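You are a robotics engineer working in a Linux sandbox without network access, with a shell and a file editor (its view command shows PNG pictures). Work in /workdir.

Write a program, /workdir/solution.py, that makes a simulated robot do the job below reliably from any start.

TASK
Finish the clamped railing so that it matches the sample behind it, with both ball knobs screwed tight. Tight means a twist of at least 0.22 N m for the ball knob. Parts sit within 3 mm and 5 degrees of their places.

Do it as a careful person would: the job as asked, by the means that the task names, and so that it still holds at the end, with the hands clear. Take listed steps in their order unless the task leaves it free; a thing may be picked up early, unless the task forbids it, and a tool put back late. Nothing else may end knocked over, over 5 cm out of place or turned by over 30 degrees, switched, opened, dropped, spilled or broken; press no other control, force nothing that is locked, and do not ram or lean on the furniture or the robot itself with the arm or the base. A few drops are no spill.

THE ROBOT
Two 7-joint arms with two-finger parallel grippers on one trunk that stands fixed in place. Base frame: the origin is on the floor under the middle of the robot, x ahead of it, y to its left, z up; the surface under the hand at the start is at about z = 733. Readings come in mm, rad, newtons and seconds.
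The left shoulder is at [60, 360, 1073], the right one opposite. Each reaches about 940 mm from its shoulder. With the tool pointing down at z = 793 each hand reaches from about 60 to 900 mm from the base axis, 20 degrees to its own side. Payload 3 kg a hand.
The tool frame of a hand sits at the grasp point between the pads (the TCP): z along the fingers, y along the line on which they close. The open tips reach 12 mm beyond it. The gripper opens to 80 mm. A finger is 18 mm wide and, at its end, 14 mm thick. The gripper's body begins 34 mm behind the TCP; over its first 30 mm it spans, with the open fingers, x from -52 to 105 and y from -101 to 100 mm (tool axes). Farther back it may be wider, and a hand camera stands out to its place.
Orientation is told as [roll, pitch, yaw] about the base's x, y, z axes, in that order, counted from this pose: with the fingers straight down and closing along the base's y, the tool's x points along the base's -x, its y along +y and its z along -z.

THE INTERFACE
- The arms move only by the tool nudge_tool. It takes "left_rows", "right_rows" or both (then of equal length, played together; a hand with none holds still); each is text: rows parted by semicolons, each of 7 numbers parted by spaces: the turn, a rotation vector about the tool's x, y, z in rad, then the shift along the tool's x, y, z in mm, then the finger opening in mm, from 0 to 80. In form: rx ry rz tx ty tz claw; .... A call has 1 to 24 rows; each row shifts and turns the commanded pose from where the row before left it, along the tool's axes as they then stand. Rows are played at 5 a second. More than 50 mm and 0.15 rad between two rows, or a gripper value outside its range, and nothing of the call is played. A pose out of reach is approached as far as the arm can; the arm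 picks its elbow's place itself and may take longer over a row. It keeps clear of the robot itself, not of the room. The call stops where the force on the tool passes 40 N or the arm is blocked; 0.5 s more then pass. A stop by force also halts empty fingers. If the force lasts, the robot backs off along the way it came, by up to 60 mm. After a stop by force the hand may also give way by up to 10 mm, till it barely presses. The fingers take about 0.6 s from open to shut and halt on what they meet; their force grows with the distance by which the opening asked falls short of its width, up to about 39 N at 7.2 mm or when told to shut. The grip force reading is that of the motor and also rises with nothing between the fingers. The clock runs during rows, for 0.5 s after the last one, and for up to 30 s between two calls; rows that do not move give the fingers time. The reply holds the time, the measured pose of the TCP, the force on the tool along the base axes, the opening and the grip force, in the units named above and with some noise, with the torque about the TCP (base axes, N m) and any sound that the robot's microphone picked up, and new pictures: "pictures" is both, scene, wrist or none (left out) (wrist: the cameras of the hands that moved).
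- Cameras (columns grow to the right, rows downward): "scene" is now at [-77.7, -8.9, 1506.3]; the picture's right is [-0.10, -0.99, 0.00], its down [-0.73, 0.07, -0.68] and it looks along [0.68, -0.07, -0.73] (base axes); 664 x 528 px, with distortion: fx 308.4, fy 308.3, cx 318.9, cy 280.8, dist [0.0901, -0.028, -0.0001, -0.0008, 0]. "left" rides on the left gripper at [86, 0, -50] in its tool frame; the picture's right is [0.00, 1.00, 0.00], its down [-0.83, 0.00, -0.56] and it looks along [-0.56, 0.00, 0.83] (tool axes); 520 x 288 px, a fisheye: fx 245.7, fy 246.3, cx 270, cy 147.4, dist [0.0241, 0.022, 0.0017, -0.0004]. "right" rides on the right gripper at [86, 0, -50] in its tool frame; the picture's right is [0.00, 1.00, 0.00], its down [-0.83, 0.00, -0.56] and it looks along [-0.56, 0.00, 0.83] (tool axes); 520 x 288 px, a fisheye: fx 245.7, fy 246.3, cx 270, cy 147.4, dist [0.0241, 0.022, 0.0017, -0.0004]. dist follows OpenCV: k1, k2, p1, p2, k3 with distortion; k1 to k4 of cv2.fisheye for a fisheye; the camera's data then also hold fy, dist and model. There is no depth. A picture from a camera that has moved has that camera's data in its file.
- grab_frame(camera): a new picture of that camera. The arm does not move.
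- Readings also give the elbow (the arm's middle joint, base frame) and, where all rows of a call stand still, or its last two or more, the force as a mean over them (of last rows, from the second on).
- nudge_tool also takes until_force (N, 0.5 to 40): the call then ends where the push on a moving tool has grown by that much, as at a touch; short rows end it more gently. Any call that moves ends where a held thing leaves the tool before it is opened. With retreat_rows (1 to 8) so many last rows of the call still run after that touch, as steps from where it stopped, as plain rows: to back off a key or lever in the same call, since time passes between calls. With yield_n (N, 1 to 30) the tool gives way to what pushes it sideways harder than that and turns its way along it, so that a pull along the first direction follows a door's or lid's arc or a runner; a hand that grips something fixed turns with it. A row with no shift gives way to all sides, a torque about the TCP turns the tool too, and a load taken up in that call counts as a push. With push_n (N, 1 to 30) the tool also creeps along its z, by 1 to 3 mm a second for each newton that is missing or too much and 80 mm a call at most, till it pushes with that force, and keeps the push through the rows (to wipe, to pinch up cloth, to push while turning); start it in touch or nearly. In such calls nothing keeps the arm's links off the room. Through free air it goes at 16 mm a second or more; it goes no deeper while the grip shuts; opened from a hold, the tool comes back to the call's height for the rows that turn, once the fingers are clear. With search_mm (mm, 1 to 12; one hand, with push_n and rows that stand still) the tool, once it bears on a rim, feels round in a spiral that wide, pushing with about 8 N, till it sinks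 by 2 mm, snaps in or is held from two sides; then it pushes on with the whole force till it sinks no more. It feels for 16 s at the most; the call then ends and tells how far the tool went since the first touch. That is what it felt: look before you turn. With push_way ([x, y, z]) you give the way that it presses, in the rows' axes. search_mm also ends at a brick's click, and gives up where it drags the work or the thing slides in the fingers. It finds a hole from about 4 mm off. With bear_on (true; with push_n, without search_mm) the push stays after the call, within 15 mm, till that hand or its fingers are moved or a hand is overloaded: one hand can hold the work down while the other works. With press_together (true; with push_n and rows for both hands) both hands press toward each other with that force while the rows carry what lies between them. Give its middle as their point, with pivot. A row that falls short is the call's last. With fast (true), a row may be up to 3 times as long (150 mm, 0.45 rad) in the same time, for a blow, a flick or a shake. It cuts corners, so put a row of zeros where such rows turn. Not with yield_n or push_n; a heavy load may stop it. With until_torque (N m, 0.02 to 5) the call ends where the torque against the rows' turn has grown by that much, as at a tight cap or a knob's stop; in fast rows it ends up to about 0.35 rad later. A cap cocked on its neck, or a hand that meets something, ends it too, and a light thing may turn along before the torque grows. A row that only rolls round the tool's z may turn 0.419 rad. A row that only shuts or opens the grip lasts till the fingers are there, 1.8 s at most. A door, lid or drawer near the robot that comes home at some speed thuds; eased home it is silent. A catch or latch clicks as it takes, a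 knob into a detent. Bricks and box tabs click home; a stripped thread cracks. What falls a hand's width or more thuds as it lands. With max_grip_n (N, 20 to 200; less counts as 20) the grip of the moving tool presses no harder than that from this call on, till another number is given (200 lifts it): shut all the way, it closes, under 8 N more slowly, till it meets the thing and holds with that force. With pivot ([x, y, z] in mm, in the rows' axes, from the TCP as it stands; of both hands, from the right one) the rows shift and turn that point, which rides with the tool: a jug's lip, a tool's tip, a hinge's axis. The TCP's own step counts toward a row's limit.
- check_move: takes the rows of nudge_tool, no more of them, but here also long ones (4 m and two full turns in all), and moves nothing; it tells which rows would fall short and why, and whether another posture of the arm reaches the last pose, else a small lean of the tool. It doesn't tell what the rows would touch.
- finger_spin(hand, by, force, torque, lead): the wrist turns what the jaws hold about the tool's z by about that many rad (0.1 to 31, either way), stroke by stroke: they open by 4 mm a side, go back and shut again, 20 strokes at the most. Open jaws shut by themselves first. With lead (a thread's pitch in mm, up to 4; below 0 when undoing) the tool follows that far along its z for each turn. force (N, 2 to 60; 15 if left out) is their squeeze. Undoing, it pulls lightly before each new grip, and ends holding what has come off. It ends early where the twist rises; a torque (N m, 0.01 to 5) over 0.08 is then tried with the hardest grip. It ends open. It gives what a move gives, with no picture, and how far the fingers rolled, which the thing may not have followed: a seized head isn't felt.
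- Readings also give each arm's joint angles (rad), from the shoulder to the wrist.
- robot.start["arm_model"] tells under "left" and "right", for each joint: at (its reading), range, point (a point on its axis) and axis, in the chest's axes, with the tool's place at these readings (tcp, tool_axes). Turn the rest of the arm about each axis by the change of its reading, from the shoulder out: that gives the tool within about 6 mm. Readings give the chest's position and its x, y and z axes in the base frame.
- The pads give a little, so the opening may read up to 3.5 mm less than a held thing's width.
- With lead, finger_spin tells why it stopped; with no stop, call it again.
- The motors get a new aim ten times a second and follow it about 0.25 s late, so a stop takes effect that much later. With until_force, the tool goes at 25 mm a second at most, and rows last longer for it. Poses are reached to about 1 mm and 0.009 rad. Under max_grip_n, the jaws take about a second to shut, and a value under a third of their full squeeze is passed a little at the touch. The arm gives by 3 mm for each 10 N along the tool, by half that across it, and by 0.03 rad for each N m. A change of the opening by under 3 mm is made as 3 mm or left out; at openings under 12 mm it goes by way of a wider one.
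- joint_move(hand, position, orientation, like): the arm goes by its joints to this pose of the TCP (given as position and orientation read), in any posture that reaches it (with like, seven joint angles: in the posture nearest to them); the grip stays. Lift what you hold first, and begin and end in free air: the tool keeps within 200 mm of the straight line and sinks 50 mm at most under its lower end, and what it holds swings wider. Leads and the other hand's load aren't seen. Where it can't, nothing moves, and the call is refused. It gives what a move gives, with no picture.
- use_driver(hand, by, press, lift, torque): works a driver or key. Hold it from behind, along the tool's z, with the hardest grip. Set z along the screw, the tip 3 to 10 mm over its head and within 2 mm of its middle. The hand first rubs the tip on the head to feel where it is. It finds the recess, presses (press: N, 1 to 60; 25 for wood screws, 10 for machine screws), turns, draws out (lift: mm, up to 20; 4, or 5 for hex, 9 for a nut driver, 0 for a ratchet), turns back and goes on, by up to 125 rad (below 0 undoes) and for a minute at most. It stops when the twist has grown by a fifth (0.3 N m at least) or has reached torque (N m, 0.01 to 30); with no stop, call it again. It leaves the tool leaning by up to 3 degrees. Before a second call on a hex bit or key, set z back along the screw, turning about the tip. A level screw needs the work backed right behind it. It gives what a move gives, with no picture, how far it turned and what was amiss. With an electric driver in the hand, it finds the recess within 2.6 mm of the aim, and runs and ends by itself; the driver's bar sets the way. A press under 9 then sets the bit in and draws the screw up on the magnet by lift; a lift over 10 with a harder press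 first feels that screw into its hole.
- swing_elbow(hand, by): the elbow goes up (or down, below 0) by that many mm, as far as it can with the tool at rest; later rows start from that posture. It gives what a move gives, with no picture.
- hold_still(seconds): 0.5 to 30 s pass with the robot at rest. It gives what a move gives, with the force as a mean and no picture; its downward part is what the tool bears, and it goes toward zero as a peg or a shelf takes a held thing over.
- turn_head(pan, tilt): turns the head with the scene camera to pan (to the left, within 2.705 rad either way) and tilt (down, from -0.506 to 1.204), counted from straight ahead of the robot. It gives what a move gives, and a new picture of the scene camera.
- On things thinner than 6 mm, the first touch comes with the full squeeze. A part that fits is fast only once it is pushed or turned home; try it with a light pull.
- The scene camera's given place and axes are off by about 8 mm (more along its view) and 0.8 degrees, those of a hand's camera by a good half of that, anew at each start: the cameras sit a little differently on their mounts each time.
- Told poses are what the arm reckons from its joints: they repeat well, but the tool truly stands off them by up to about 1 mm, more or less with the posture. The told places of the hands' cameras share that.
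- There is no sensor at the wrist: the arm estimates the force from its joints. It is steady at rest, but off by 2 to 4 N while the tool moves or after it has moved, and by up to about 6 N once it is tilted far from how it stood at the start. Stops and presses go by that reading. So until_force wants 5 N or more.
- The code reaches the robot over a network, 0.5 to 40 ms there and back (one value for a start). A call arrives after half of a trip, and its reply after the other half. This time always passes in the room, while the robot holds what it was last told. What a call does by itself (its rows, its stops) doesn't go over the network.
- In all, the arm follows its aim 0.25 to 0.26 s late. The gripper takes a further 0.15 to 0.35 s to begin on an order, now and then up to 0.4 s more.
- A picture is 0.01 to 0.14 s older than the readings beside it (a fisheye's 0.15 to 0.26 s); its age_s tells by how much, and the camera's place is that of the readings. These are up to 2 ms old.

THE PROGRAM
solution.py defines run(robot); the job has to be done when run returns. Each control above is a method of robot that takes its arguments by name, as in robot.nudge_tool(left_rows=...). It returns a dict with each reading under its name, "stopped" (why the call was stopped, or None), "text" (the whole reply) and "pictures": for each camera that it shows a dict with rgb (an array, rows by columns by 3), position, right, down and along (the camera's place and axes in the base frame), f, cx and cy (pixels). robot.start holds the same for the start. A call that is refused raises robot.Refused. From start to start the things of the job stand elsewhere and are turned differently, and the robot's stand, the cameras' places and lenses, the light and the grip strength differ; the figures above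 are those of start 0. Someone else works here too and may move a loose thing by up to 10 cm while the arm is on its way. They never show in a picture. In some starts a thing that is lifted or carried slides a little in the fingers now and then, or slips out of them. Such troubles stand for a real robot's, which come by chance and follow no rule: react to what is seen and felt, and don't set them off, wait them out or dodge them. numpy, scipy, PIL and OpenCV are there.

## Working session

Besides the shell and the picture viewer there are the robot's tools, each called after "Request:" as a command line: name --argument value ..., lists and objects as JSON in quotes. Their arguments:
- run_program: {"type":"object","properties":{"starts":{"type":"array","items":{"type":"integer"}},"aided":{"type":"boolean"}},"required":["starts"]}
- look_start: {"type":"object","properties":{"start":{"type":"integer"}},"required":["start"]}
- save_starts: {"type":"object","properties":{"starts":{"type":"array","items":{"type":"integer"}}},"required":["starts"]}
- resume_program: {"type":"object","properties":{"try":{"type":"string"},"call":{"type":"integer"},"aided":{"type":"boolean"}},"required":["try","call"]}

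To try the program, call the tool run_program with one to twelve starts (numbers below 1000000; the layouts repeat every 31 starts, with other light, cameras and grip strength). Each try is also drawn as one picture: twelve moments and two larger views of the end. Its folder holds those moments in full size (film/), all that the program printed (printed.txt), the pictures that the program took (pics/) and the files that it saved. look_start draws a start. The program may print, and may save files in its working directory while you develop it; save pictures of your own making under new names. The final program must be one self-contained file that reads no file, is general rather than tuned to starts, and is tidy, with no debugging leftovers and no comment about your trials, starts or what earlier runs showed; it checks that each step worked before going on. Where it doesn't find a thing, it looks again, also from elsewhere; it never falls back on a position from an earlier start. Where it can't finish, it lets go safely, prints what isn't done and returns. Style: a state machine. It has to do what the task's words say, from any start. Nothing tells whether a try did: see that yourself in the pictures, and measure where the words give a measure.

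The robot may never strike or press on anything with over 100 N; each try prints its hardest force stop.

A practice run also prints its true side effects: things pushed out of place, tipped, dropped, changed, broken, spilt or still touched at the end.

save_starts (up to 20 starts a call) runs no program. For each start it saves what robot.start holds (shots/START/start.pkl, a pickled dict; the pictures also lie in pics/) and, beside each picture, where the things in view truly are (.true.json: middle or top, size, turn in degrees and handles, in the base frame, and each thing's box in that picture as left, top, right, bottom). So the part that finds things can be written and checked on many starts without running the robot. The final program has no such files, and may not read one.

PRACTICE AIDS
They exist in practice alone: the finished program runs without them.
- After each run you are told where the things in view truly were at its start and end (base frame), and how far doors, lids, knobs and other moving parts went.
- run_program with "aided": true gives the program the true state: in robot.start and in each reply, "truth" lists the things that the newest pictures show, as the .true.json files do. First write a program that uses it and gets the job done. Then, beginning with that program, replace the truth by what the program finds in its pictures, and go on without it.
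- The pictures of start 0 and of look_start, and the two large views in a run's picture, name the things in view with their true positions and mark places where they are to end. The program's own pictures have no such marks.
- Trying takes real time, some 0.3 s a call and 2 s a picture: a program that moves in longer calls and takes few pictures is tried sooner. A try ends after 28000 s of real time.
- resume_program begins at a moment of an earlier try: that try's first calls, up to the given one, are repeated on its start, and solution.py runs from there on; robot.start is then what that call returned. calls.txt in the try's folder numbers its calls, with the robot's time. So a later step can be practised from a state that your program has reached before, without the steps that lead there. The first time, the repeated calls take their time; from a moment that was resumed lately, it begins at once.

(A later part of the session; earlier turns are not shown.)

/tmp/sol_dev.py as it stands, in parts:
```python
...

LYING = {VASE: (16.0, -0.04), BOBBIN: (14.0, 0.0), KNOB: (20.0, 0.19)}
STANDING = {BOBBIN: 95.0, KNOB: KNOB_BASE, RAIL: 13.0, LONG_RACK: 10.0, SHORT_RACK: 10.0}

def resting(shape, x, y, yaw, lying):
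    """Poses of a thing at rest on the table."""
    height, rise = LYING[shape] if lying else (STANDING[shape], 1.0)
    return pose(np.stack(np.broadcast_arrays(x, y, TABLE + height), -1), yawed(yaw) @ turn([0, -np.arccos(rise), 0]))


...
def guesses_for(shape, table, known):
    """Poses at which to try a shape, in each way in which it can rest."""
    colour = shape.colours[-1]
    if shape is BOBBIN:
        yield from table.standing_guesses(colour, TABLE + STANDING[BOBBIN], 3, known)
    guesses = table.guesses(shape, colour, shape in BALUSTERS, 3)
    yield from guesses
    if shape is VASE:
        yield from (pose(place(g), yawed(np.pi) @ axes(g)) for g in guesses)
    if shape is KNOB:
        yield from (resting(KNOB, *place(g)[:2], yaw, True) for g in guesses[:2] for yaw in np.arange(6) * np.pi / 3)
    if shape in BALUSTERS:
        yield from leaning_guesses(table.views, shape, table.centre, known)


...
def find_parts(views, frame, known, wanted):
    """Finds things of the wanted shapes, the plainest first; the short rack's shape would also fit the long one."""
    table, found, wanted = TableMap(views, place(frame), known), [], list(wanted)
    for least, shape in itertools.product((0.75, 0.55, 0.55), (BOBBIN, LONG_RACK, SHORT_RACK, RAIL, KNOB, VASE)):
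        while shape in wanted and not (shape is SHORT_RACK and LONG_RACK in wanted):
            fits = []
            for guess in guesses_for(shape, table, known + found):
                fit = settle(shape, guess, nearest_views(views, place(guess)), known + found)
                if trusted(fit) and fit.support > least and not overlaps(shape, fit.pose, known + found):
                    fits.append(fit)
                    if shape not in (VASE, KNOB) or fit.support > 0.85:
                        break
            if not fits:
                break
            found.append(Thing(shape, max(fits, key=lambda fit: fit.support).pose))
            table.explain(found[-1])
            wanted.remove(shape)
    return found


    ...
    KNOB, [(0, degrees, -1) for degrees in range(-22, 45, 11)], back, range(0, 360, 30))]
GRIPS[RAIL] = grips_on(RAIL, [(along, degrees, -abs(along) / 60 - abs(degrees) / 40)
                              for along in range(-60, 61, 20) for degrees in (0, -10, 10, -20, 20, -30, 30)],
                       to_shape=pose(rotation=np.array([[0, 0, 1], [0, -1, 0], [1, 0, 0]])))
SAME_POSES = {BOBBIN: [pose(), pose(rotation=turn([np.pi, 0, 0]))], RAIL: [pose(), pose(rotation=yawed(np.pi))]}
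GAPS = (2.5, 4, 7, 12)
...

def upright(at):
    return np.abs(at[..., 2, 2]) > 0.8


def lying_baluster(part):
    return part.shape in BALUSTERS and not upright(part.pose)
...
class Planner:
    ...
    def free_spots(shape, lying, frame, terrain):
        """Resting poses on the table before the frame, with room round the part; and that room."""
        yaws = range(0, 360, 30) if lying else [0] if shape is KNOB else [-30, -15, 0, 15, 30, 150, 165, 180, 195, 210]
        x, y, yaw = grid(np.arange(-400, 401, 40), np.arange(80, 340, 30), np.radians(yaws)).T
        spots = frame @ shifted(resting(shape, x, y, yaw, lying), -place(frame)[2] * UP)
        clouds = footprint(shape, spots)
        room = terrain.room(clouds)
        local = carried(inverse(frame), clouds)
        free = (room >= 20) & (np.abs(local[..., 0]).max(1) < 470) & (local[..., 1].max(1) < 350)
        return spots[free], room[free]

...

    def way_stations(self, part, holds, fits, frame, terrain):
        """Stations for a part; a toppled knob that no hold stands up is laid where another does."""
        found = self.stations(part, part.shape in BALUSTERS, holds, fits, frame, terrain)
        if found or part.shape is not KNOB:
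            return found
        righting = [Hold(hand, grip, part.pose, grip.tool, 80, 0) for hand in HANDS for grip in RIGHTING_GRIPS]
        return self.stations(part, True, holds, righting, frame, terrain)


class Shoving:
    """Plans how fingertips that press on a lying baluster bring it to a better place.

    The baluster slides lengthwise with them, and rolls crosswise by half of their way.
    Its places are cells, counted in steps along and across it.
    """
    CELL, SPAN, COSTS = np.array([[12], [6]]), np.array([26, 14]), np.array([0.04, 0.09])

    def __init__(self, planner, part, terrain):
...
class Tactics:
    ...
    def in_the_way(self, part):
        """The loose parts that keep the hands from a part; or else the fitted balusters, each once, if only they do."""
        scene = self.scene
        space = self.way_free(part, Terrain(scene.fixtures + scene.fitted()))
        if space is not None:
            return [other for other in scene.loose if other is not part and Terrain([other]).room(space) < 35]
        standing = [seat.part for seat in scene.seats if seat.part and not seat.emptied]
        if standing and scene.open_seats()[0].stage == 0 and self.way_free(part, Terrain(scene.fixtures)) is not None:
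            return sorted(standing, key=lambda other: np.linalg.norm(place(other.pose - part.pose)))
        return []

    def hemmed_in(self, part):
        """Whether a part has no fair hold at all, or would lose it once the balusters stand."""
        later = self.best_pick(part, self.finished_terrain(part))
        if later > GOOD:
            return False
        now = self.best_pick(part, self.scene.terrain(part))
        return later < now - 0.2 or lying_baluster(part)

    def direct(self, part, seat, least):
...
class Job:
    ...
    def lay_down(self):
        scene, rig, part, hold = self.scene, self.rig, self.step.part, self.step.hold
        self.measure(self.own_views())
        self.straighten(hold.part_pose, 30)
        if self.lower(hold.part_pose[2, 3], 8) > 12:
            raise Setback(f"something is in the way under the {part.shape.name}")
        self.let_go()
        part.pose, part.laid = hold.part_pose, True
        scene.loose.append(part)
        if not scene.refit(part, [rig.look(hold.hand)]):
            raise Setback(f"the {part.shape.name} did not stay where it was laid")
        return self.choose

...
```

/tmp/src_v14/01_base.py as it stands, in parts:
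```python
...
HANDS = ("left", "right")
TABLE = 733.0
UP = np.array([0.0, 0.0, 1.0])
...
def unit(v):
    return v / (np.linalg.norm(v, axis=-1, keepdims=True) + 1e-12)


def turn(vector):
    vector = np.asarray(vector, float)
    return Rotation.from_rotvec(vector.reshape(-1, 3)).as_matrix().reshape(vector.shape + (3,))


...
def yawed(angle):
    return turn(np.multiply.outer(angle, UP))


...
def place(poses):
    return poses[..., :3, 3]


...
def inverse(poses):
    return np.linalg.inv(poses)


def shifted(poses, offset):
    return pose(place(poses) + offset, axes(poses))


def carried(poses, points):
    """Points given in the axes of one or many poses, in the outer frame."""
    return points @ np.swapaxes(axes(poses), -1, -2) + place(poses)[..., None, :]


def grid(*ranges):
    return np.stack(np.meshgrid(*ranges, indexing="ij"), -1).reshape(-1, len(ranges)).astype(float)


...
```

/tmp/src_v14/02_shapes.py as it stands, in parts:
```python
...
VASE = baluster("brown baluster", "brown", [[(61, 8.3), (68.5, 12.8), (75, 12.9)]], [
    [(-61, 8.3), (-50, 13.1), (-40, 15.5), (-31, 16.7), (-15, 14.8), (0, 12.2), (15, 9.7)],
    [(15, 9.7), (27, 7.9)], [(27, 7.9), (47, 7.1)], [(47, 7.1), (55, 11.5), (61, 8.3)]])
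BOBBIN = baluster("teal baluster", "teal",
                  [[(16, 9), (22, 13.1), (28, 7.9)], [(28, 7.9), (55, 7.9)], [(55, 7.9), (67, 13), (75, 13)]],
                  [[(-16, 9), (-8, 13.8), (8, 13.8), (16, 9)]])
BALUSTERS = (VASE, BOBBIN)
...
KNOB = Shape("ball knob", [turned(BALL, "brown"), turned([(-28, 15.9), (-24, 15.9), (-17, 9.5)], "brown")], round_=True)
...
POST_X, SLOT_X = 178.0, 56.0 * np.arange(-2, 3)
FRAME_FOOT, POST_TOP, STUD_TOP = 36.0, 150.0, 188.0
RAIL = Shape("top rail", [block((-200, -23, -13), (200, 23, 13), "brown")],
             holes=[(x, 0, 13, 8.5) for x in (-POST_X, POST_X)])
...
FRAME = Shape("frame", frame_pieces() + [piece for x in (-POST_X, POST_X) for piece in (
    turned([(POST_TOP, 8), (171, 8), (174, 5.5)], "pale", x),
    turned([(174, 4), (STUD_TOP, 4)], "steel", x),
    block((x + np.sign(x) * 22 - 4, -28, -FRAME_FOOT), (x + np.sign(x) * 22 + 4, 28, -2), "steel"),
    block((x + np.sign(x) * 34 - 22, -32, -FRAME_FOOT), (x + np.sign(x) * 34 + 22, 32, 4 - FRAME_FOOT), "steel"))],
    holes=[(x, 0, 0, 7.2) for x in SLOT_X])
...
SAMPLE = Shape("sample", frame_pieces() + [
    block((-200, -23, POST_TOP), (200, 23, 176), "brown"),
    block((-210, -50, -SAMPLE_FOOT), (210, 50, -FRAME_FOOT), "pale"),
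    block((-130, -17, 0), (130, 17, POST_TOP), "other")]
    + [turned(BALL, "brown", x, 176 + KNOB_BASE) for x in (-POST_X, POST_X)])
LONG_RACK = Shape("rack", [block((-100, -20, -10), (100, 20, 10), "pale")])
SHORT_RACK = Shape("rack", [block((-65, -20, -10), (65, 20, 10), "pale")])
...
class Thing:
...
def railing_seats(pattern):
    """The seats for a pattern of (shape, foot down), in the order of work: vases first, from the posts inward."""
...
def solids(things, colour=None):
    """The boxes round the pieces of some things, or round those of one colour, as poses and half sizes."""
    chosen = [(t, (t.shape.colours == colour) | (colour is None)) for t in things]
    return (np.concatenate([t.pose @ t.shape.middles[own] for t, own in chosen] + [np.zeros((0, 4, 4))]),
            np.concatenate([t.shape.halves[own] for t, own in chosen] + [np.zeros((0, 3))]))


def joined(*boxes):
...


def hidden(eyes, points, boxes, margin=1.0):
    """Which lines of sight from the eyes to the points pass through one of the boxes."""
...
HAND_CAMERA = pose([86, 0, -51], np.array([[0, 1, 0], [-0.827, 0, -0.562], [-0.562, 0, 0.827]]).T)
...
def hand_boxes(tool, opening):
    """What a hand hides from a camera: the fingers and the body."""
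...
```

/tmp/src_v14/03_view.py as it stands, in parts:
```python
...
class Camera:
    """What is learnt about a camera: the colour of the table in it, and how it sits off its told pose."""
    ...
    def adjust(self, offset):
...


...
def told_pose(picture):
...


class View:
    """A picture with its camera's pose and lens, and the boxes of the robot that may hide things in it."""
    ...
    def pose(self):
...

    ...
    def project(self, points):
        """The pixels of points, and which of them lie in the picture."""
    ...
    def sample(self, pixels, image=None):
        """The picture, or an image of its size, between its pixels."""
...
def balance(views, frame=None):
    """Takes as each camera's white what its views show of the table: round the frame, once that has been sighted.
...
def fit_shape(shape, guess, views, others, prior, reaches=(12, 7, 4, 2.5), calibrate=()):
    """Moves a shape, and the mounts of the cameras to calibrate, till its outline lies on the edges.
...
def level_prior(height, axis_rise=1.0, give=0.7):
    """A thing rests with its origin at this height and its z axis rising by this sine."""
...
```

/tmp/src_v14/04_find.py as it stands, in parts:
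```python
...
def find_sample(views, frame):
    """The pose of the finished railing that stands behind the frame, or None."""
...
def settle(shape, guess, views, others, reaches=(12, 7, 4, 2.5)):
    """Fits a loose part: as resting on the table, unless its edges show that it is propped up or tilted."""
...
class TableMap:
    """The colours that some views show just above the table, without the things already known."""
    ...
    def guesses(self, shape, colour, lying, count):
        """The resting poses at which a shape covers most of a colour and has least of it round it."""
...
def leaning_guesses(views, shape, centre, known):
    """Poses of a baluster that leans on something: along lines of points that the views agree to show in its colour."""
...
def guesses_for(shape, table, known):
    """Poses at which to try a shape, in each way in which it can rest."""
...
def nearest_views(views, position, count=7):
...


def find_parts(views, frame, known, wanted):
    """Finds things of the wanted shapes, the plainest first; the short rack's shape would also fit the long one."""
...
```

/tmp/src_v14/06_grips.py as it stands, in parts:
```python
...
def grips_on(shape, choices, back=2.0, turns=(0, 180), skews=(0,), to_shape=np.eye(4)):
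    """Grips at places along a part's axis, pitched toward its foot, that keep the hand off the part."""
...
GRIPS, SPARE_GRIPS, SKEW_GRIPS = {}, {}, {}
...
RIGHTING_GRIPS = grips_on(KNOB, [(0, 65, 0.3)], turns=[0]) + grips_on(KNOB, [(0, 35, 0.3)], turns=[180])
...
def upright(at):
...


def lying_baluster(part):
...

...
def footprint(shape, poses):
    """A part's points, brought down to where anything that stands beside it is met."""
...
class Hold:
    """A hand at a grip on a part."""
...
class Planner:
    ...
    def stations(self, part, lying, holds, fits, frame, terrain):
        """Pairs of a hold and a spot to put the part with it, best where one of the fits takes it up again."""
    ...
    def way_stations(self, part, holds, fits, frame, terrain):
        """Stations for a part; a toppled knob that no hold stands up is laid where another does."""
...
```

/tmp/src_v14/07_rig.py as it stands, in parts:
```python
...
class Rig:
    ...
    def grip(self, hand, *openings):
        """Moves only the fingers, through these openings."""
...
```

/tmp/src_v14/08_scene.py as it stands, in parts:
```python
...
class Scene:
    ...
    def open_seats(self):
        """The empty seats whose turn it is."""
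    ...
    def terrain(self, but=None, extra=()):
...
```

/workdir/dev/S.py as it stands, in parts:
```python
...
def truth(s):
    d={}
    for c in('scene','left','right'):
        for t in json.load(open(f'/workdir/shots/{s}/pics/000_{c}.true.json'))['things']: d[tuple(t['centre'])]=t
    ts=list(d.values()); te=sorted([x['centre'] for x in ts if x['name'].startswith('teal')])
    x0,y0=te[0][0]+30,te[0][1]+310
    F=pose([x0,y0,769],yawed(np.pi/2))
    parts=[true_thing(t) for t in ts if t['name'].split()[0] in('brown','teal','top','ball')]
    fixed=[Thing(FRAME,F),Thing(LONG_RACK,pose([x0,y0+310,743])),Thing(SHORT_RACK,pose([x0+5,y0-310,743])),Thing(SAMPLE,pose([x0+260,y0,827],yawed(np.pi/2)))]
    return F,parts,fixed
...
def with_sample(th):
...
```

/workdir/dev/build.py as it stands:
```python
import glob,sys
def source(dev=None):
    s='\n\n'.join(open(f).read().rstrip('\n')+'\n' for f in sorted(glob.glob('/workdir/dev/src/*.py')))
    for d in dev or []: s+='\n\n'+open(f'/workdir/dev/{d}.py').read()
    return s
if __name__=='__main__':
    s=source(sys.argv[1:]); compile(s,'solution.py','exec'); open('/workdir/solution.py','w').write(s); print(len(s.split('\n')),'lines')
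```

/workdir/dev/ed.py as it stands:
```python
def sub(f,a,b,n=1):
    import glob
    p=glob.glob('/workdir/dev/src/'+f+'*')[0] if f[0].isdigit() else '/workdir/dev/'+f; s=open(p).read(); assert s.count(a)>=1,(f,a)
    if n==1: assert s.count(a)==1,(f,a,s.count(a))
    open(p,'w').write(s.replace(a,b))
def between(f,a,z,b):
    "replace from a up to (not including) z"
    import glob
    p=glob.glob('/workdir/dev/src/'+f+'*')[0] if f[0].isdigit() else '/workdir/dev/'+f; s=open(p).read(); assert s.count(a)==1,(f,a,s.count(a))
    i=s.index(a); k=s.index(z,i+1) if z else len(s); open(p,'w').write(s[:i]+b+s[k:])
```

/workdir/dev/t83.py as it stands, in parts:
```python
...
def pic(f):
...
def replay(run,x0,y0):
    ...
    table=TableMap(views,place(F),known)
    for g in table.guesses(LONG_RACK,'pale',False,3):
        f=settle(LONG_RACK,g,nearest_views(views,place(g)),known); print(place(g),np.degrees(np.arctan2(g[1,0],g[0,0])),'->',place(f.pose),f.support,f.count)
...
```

```bash
cd /workdir/dev; export OMP_NUM_THREADS=1 OPENBLAS_NUM_THREADS=1; cat > e205.py <<'E'
from ed import *
sub('02','KNOB: (20.0, 0.19)}','KNOB: (20.0, 0.19), RAIL: (23.0, 0.0)}')
sub('02','''    return pose(np.stack(np.broadcast_arrays(x, y, TABLE + height), -1), yawed(yaw) @ turn([0, -np.arccos(rise), 0]))
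''','''    toppled = turn(np.arccos(rise) * np.array([0, -1, 0] if shape.round else [1, 0, 0]))
    return pose(np.stack(np.broadcast_arrays(x, y, TABLE + height), -1), yawed(yaw) @ toppled)
''')
sub('04','''    if shape in BALUSTERS:
        yield from leaning_guesses(table.views, shape, table.centre, known)
''','''    if shape is RAIL:
        yield from table.guesses(RAIL, colour, True, 2)
    if shape in BALUSTERS:
        yield from leaning_guesses(table.views, shape, table.centre, known)


def underside_found(at, views, boxes):
    """The pose of a rail on its edge, or that turned over: whichever has the balusters' holes on its underside."""
    def holes_shown(rail):
        spots, dips = carried(rail, grid(SLOT_X, [0], [-13])[:, None] + grid((0, -28, 28), [0], [0])), []
        for view in views:
            pixels, seen = view.project(spots)
            seen &= unit(spots - view.eye) @ rail[:3, 2] > 0.3
            seen &= ~hidden(view.eye, spots, joined(boxes, view.robot_boxes))
            light = view.sample(pixels).sum(-1)[seen.all(1)]
            dips += list(1 - light[:, 0] / (light[:, 1:].mean(1) + 0.01))
        return (sum(dips) + 0.15) / (len(dips) + 1)

    return max((at, at @ pose(rotation=turn([np.pi, 0, 0]))), key=holes_shown)
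''')
sub('04','''shape not in (VASE, KNOB) or''','''shape not in (VASE, KNOB, RAIL) or''')
sub('04','''            found.append(Thing(shape, max(fits, key=lambda fit: fit.support).pose))
''','''            at = max(fits, key=lambda fit: fit.support).pose
            if shape is RAIL and not upright(at):
                at = underside_found(at, views, solids(known + found))
            found.append(Thing(shape, at))
''')
sub('06','''def upright(at):
    return np.abs(at[..., 2, 2]) > 0.8


''','')
sub('02','''def resting(shape''','''def upright(at):
    return np.abs(at[..., 2, 2]) > 0.8


def resting(shape''')
sub('06','''GRIPS[RAIL] = grips_on(RAIL, [(along, degrees, -abs(along) / 60 - abs(degrees) / 40)
                              for along in range(-60, 61, 20) for degrees in (0, -10, 10, -20, 20, -30, 30)],
                       to_shape=pose(rotation=np.array([[0, 0, 1], [0, -1, 0], [1, 0, 0]])))
''','''RAIL_CHOICES = [(along, degrees, -abs(along) / 60 - abs(degrees) / 40)
                for along in range(-60, 61, 20) for degrees in (0, -10, 10, -20, 20, -30, 30)]
RAIL_TOP, RAIL_EDGE = (pose(rotation=np.array([up, np.cross([1, 0, 0], up), [1, 0, 0]]).T) for up in (UP, (0, 1, 0)))
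GRIPS[RAIL] = grips_on(RAIL, RAIL_CHOICES, to_shape=RAIL_TOP)
SPARE_GRIPS[RAIL] = grips_on(RAIL, RAIL_CHOICES, 17.0, to_shape=RAIL_EDGE)
''')
sub('06','''        """Resting poses on the table before the frame, with room round the part; and that room."""
        yaws = range(0, 360, 30) if lying else [0] if shape is KNOB else [-30, -15, 0, 15, 30, 150, 165, 180, 195, 210]
''','''        """Resting poses on the table before the frame, with room round the part; and that room.

        A rail on its edge is set down so far aslant that it tips onto its underside when it is let go.
        """
        yaws = [-30, -15, 0, 15, 30, 150, 165, 180, 195, 210] if shape is RAIL else range(0, 360 if lying else 1, 30)
''')
sub('06','''        clouds = footprint(shape, spots)
        room = terrain.room(clouds)
''','''        if lying and shape is RAIL:
            spots = shifted(spots @ pose(rotation=turn([-0.65, 0, 0])), 3.2 * UP)
        clouds = footprint(shape, spots)
        room = terrain.room(clouds)
''')
between('06','''    def way_stations(''','''class Shoving''','''    def way_stations(self, part, holds, fits, frame, terrain):
        """Stations for a part; a toppled knob or rail that no hold sets upright is laid where it can be righted."""
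        found = self.stations(part, part.shape in BALUSTERS, holds, fits, frame, terrain)
        if found or part.shape in BALUSTERS:
            return found
        righting = [Hold(hand, grip, part.pose, grip.tool, 80, 0) for hand in HANDS for grip in RIGHTING_GRIPS]
        return self.stations(part, True, holds, righting if part.shape is KNOB else [], frame, terrain)


''')
sub('09','''scene.open_seats()[0].stage == 0 and self.way_free''','''scene.open_seats()[0].stage < 2 and self.way_free''')
sub('09','''        return later < now - 0.2 or lying_baluster(part)
''','''        making_room = any(seat.emptied for seat in self.scene.seats)
        return later < now - 0.2 or lying_baluster(part) or (making_room and now == -np.inf)
''')
sub('10','''        scene.loose.append(part)
        if not scene.refit''','''        if part.shape is RAIL and not upright(part.pose):
            part.pose = resting(RAIL, *place(part.pose)[:2], np.arctan2(part.pose[1, 0], part.pose[0, 0]), False)
            scene.loose.append(part)
            return self.survey
        scene.loose.append(part)
        if not scene.refit''')
E
python3 e205.py; cat > t110.py <<'E'
from S import *
from t83 import replay,pic
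run='040_start1136'
print(RAIL_TOP[:3,:3],len(GRIPS[RAIL]),len(SPARE_GRIPS[RAIL]),SPARE_GRIPS[RAIL][0].width,SPARE_GRIPS[RAIL][0].tool)
views,F,s=replay(run,740,-150); balance(views,F)
fit=fit_shape(FRAME,F,views,[],level_prior(TABLE+FRAME_FOOT,give=0.5),(12,8,6,4,2.5,2),list({v.camera for v in views})); F=fit.pose
cams={v.name[4:-4].strip('_'):v.camera for v in views}; cams={k.split('_')[-1]:c for k,c in cams.items()}; print(cams.keys(),place(F),fit.support)
known=[Thing(FRAME,F)]; Sm=find_sample(views,F); known=with_sample(known+[Thing(SAMPLE,Sm)])
th=find_parts(views,F,known,[VASE]*3+[BOBBIN]*2+[RAIL,KNOB,KNOB,LONG_RACK,SHORT_RACK]); known+=[t for t in th if t.shape in(LONG_RACK,SHORT_RACK)]
NM={FRAME:'FRAME',SAMPLE:'SAMPLE',VASE:'VASE',BOBBIN:'BOBBIN',KNOB:'KNOB',RAIL:'RAIL',LONG_RACK:'LONG_RACK',SHORT_RACK:'SHORT_RACK'}
pickle.dump((F,[(NM[t.shape],t.pose) for t in known],{n:(c.white,c.offset) for n,c in cams.items()},[(NM[t.shape],t.pose) for t in th]),open('/tmp/s1136.pkl','wb'))
E
python3 t110.py; cat > t111.py <<'E'
from S import *
from t83 import pic
run='040_start1136'; F,fx,cm,_=pickle.load(open('/tmp/s1136.pkl','rb')); cams={}
for n,(w,o) in cm.items(): c=cams[n]=Camera(np.ones(6),w); c.adjust(o)
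def load(a,b):
    out=[]
    for f in sorted(glob.glob(f'../runs/{run}/pics/*.png')):
        if a<=int(f.split('/')[-1][:3])<=b:
            n=f[:-4].split('_')[-1]; p=pic(f); t=told_pose(p); out.append(View(p,t,cams[n],hand_boxes(t@inverse(HAND_CAMERA),80) if n!='scene' else solids([])))
    return out
known=[Thing(getattr(sol_dev,n),p) for n,p in fx]+[Thing(s.shape,F@s.local) for s in railing_seats([(VASE,True),(BOBBIN,True)]*2+[(VASE,True)])[:5]]
if __name__=='__main__':
  for a,b in ((401,415),(418,432),(435,448)):
    views=load(a,b); table=TableMap(views,place(F),known)
    for g in guesses_for(RAIL,table,known):
        f=settle(RAIL,g,nearest_views(views,place(g)),known); print('  ',place(g),g[:3,2],'->',place(f.pose),f.pose[:3,2],round(f.support,2),f.count)
    th=find_parts(views,F,known,[RAIL,KNOB,KNOB])
    for t in th: print(t.shape.name,place(t.pose),t.pose[:3,0],t.pose[:3,2])
E
python3 t111.py
```

```text
[[ 0.  0.  1.]
 [ 0. -1.  0.]
 [ 1.  0.  0.]] 74 70 26.0 [[ -1.  -0.   0. -60.]
 [ -0.  -0.  -1.  17.]
 [  0.  -1.   0.  -0.]
 [  0.   0.   0.   1.]]
dict_keys(['scene', 'left', 'right']) [ 740.54 -150.64  769.18] 0.8549597855227882
   [ 647.54 -171.64  746.  ] [0. 0. 1.] -> [ 646.95 -170.65  745.75] [0. 0. 1.] 0.29 257
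   [ 644.54 -201.64  746.  ] [0. 0. 1.] -> [ 643.52 -203.88  745.84] [0. 0. 1.] 0.27 250
   [ 650.54 -141.64  746.  ] [0. 0. 1.] -> [ 650.46 -137.4   745.7 ] [0. 0. 1.] 0.25 224
   [ 647.54 -168.64  756.  ] [ 0.99 -0.1   0.  ] -> [ 648.75 -171.54  755.86] [ 1.   -0.09 -0.  ] 0.72 526
   [ 644.54 -198.64  756.  ] [ 1.   -0.03  0.  ] -> [ 648.77 -171.55  755.86] [ 1.   -0.09 -0.  ] 0.72 526
ball knob [ 583.36 -428.45  761.06] [1.   0.05 0.  ] [-0. -0.  1.]
ball knob [ 504.64 -327.32  761.1 ] [ 1.   -0.08 -0.  ] [0. 0. 1.]
top rail [ 648.75 -171.52  755.83] [ 0.09  1.   -0.  ] [ 1.   -0.09 -0.  ]
   [ 653.54 -171.64  746.  ] [0. 0. 1.] -> [ 648.54 -172.12  756.25] [-0.47  0.06  0.88] 0.33 279
   [ 656.54 -141.64  746.  ] [0. 0. 1.] -> [ 650.83 -127.74  757.75] [-0.43  0.03  0.9 ] 0.26 208
   [ 650.54 -201.64  746.  ] [0. 0. 1.] -> [ 646.82 -183.45  755.81] [-0.44  0.06  0.9 ] 0.28 244
   [ 650.54 -168.64  756.  ] [ 1.   -0.03  0.  ] -> [ 648.97 -171.79  755.31] [ 1.   -0.09 -0.  ] 0.6 435
   [ 653.54 -138.64  756.  ] [ 1.   -0.03  0.  ] -> [ 651.72 -141.45  755.2 ] [ 1.   -0.09 -0.  ] 0.54 370
top rail [ 648.97 -171.79  755.31] [ 0.09  1.   -0.01] [ 1.   -0.09 -0.  ]
ball knob [ 583.7  -428.34  761.1 ] [ 1.   -0.02 -0.  ] [0. 0. 1.]
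ball knob [ 504.42 -327.57  760.77] [ 1.   -0.06 -0.  ] [0. 0. 1.]
   [ 650.54 -168.64  746.  ] [0. 0. 1.] -> [ 656.05 -171.64  750.88] [-0.08  0.01  1.  ] 0.35 454
   [ 647.54 -198.64  746.  ] [0. 0. 1.] -> [ 653.85 -192.69  751.29] [ 0.01 -0.    1.  ] 0.35 457
   [ 653.54 -138.64  746.  ] [0. 0. 1.] -> [ 657.5  -138.51  746.55] [-0.  0.  1.] 0.23 295
   [ 647.54 -168.64  756.  ] [ 0.99 -0.1   0.  ] -> [ 648.85 -172.27  756.46] [ 1.  -0.1 -0. ] 0.66 696
   [ 650.54 -138.64  756.  ] [ 0.99 -0.1   0.  ] -> [ 650.3  -146.53  757.86] [ 1.   -0.1  -0.01] 0.63 652
ball knob [ 504.03 -327.87  760.96] [ 1.   -0.01 -0.  ] [ 0. -0.  1.]
top rail [ 648.85 -172.27  756.46] [ 0.1  1.  -0. ] [ 1.  -0.1 -0. ]
ball knob [ 583.05 -428.98  761.25] [ 1.   -0.08  0.  ] [-0.  0.  1.]
```

```bash
cd /workdir; md5sum solution.py; wc -l dev/src/*; ls dev | tail -80; diff -r dev/src /tmp/src_v14
```

```text
a423a317df1a81c14fc46b7e1ccc4dfa  solution.py
    97 dev/src/01_base.py
   233 dev/src/02_shapes.py
   287 dev/src/03_view.py
   278 dev/src/04_find.py
   207 dev/src/05_arm.py
   384 dev/src/06_grips.py
   216 dev/src/07_rig.py
   215 dev/src/08_scene.py
   151 dev/src/09_tactics.py
   444 dev/src/10_job.py
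  2512 total
t21.py
t22.py
t23.py
t24.py
t25.py
t26.py
t27.py
t28.py
t29.py
t3.py
t30.py
t31.py
t32.py
t33.py
t34.py
t35.py
t36.py
t37.py
t37b.py
t38.py
t39.py
t4.py
t40.py
t41.py
t42.py
t43.py
t44.py
t45.py
t46.py
t47.py
t48.py
t49.py
t5.py
t50.py
t51.py
t52.py
t53.py
t54.py
t55.py
t56.py
t57.py
t58.py
t59.py
t6.py
t60.py
t61.py
t62.py
t63.py
t64.py
t65.py
t66.py
t67.py
t68.py
t69.py
t7.py
t70.py
t71.py
t72.py
t73.py
t8.py
t80.py
t81.py
t82.py
t83.py
t84.py
t85.py
t86.py
t87.py
t88.py
t9.py
tail_collect.py
tail_drag.py
tail_hand.py
tail_log.py
tail_probe.py
tail_state.py
tail_study.py
tail_survey.py
tidy1.py
tile.py
diff -r dev/src/02_shapes.py /tmp/src_v14/02_shapes.py
111c111
< LYING = {VASE: (16.0, -0.04), BOBBIN: (14.0, 0.0), KNOB: (20.0, 0.19), RAIL: (23.0, 0.0)}
---
> LYING = {VASE: (16.0, -0.04), BOBBIN: (14.0, 0.0), KNOB: (20.0, 0.19)}
115,118d114
< def upright(at):
<     return np.abs(at[..., 2, 2]) > 0.8
< 
< 
122,123c118
<     toppled = turn(np.arccos(rise) * np.array([0, -1, 0] if shape.round else [1, 0, 0]))
<     return pose(np.stack(np.broadcast_arrays(x, y, TABLE + height), -1), yawed(yaw) @ toppled)
---
>     return pose(np.stack(np.broadcast_arrays(x, y, TABLE + height), -1), yawed(yaw) @ turn([0, -np.arccos(rise), 0]))
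diff -r dev/src/04_find.py /tmp/src_v14/04_find.py
233,234d232
<     if shape is RAIL:
<         yield from table.guesses(RAIL, colour, True, 2)
239,253d236
< def underside_found(at, views, boxes):
<     """The pose of a rail on its edge, or that turned over: whichever has the balusters' holes on its underside."""
<     def holes_shown(rail):
<         spots, dips = carried(rail, grid(SLOT_X, [0], [-13])[:, None] + grid((0, -28, 28), [0], [0])), []
<         for view in views:
<             pixels, seen = view.project(spots)
<             seen &= unit(spots - view.eye) @ rail[:3, 2] > 0.3
<             seen &= ~hidden(view.eye, spots, joined(boxes, view.robot_boxes))
<             light = view.sample(pixels).sum(-1)[seen.all(1)]
<             dips += list(1 - light[:, 0] / (light[:, 1:].mean(1) + 0.01))
<         return (sum(dips) + 0.15) / (len(dips) + 1)
< 
<     return max((at, at @ pose(rotation=turn([np.pi, 0, 0]))), key=holes_shown)
< 
< 
268c251
<                     if shape not in (VASE, KNOB, RAIL) or fit.support > 0.85:
---
>                     if shape not in (VASE, KNOB) or fit.support > 0.85:
272,275c255
<             at = max(fits, key=lambda fit: fit.support).pose
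<             if shape is RAIL and not upright(at):
<                 at = underside_found(at, views, solids(known + found))
<             found.append(Thing(shape, at))
---
>             found.append(Thing(shape, max(fits, key=lambda fit: fit.support).pose))
diff -r dev/src/06_grips.py /tmp/src_v14/06_grips.py
56,60c56,58
< RAIL_CHOICES = [(along, degrees, -abs(along) / 60 - abs(degrees) / 40)
<                 for along in range(-60, 61, 20) for degrees in (0, -10, 10, -20, 20, -30, 30)]
< RAIL_TOP, RAIL_EDGE = (pose(rotation=np.array([up, np.cross([1, 0, 0], up), [1, 0, 0]]).T) for up in (UP, (0, 1, 0)))
< GRIPS[RAIL] = grips_on(RAIL, RAIL_CHOICES, to_shape=RAIL_TOP)
< SPARE_GRIPS[RAIL] = grips_on(RAIL, RAIL_CHOICES, 17.0, to_shape=RAIL_EDGE)
---
> GRIPS[RAIL] = grips_on(RAIL, [(along, degrees, -abs(along) / 60 - abs(degrees) / 40)
>                               for along in range(-60, 61, 20) for degrees in (0, -10, 10, -20, 20, -30, 30)],
>                        to_shape=pose(rotation=np.array([[0, 0, 1], [0, -1, 0], [1, 0, 0]])))
117a116,119
> def upright(at):
>     return np.abs(at[..., 2, 2]) > 0.8
> 
> 
257,261c259,260
<         """Resting poses on the table before the frame, with room round the part; and that room.
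< 
<         A rail on its edge is set down so far aslant that it tips onto its underside when it is let go.
<         """
<         yaws = [-30, -15, 0, 15, 30, 150, 165, 180, 195, 210] if shape is RAIL else range(0, 360 if lying else 1, 30)
---
>         """Resting poses on the table before the frame, with room round the part; and that room."""
>         yaws = range(0, 360, 30) if lying else [0] if shape is KNOB else [-30, -15, 0, 15, 30, 150, 165, 180, 195, 210]
264,265d262
<         if lying and shape is RAIL:
<             spots = shifted(spots @ pose(rotation=turn([-0.65, 0, 0])), 3.2 * UP)
290c287
<         """Stations for a part; a toppled knob or rail that no hold sets upright is laid where it can be righted."""
---
>         """Stations for a part; a toppled knob that no hold stands up is laid where another does."""
292c289
<         if found or part.shape in BALUSTERS:
---
>         if found or part.shape is not KNOB:
295c292
<         return self.stations(part, True, holds, righting if part.shape is KNOB else [], frame, terrain)
---
>         return self.stations(part, True, holds, righting, frame, terrain)
diff -r dev/src/09_tactics.py /tmp/src_v14/09_tactics.py
83c83
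<         if standing and scene.open_seats()[0].stage < 2 and self.way_free(part, Terrain(scene.fixtures)) is not None:
---
>         if standing and scene.open_seats()[0].stage == 0 and self.way_free(part, Terrain(scene.fixtures)) is not None:
93,94c93
<         making_room = any(seat.emptied for seat in self.scene.seats)
<         return later < now - 0.2 or lying_baluster(part) or (making_room and now == -np.inf)
---
>         return later < now - 0.2 or lying_baluster(part)
diff -r dev/src/10_job.py /tmp/src_v14/10_job.py
264,267d263
<         if part.shape is RAIL and not upright(part.pose):
<             part.pose = resting(RAIL, *place(part.pose)[:2], np.arctan2(part.pose[1, 0], part.pose[0, 0]), False)
<             scene.loose.append(part)
<             return self.survey
```

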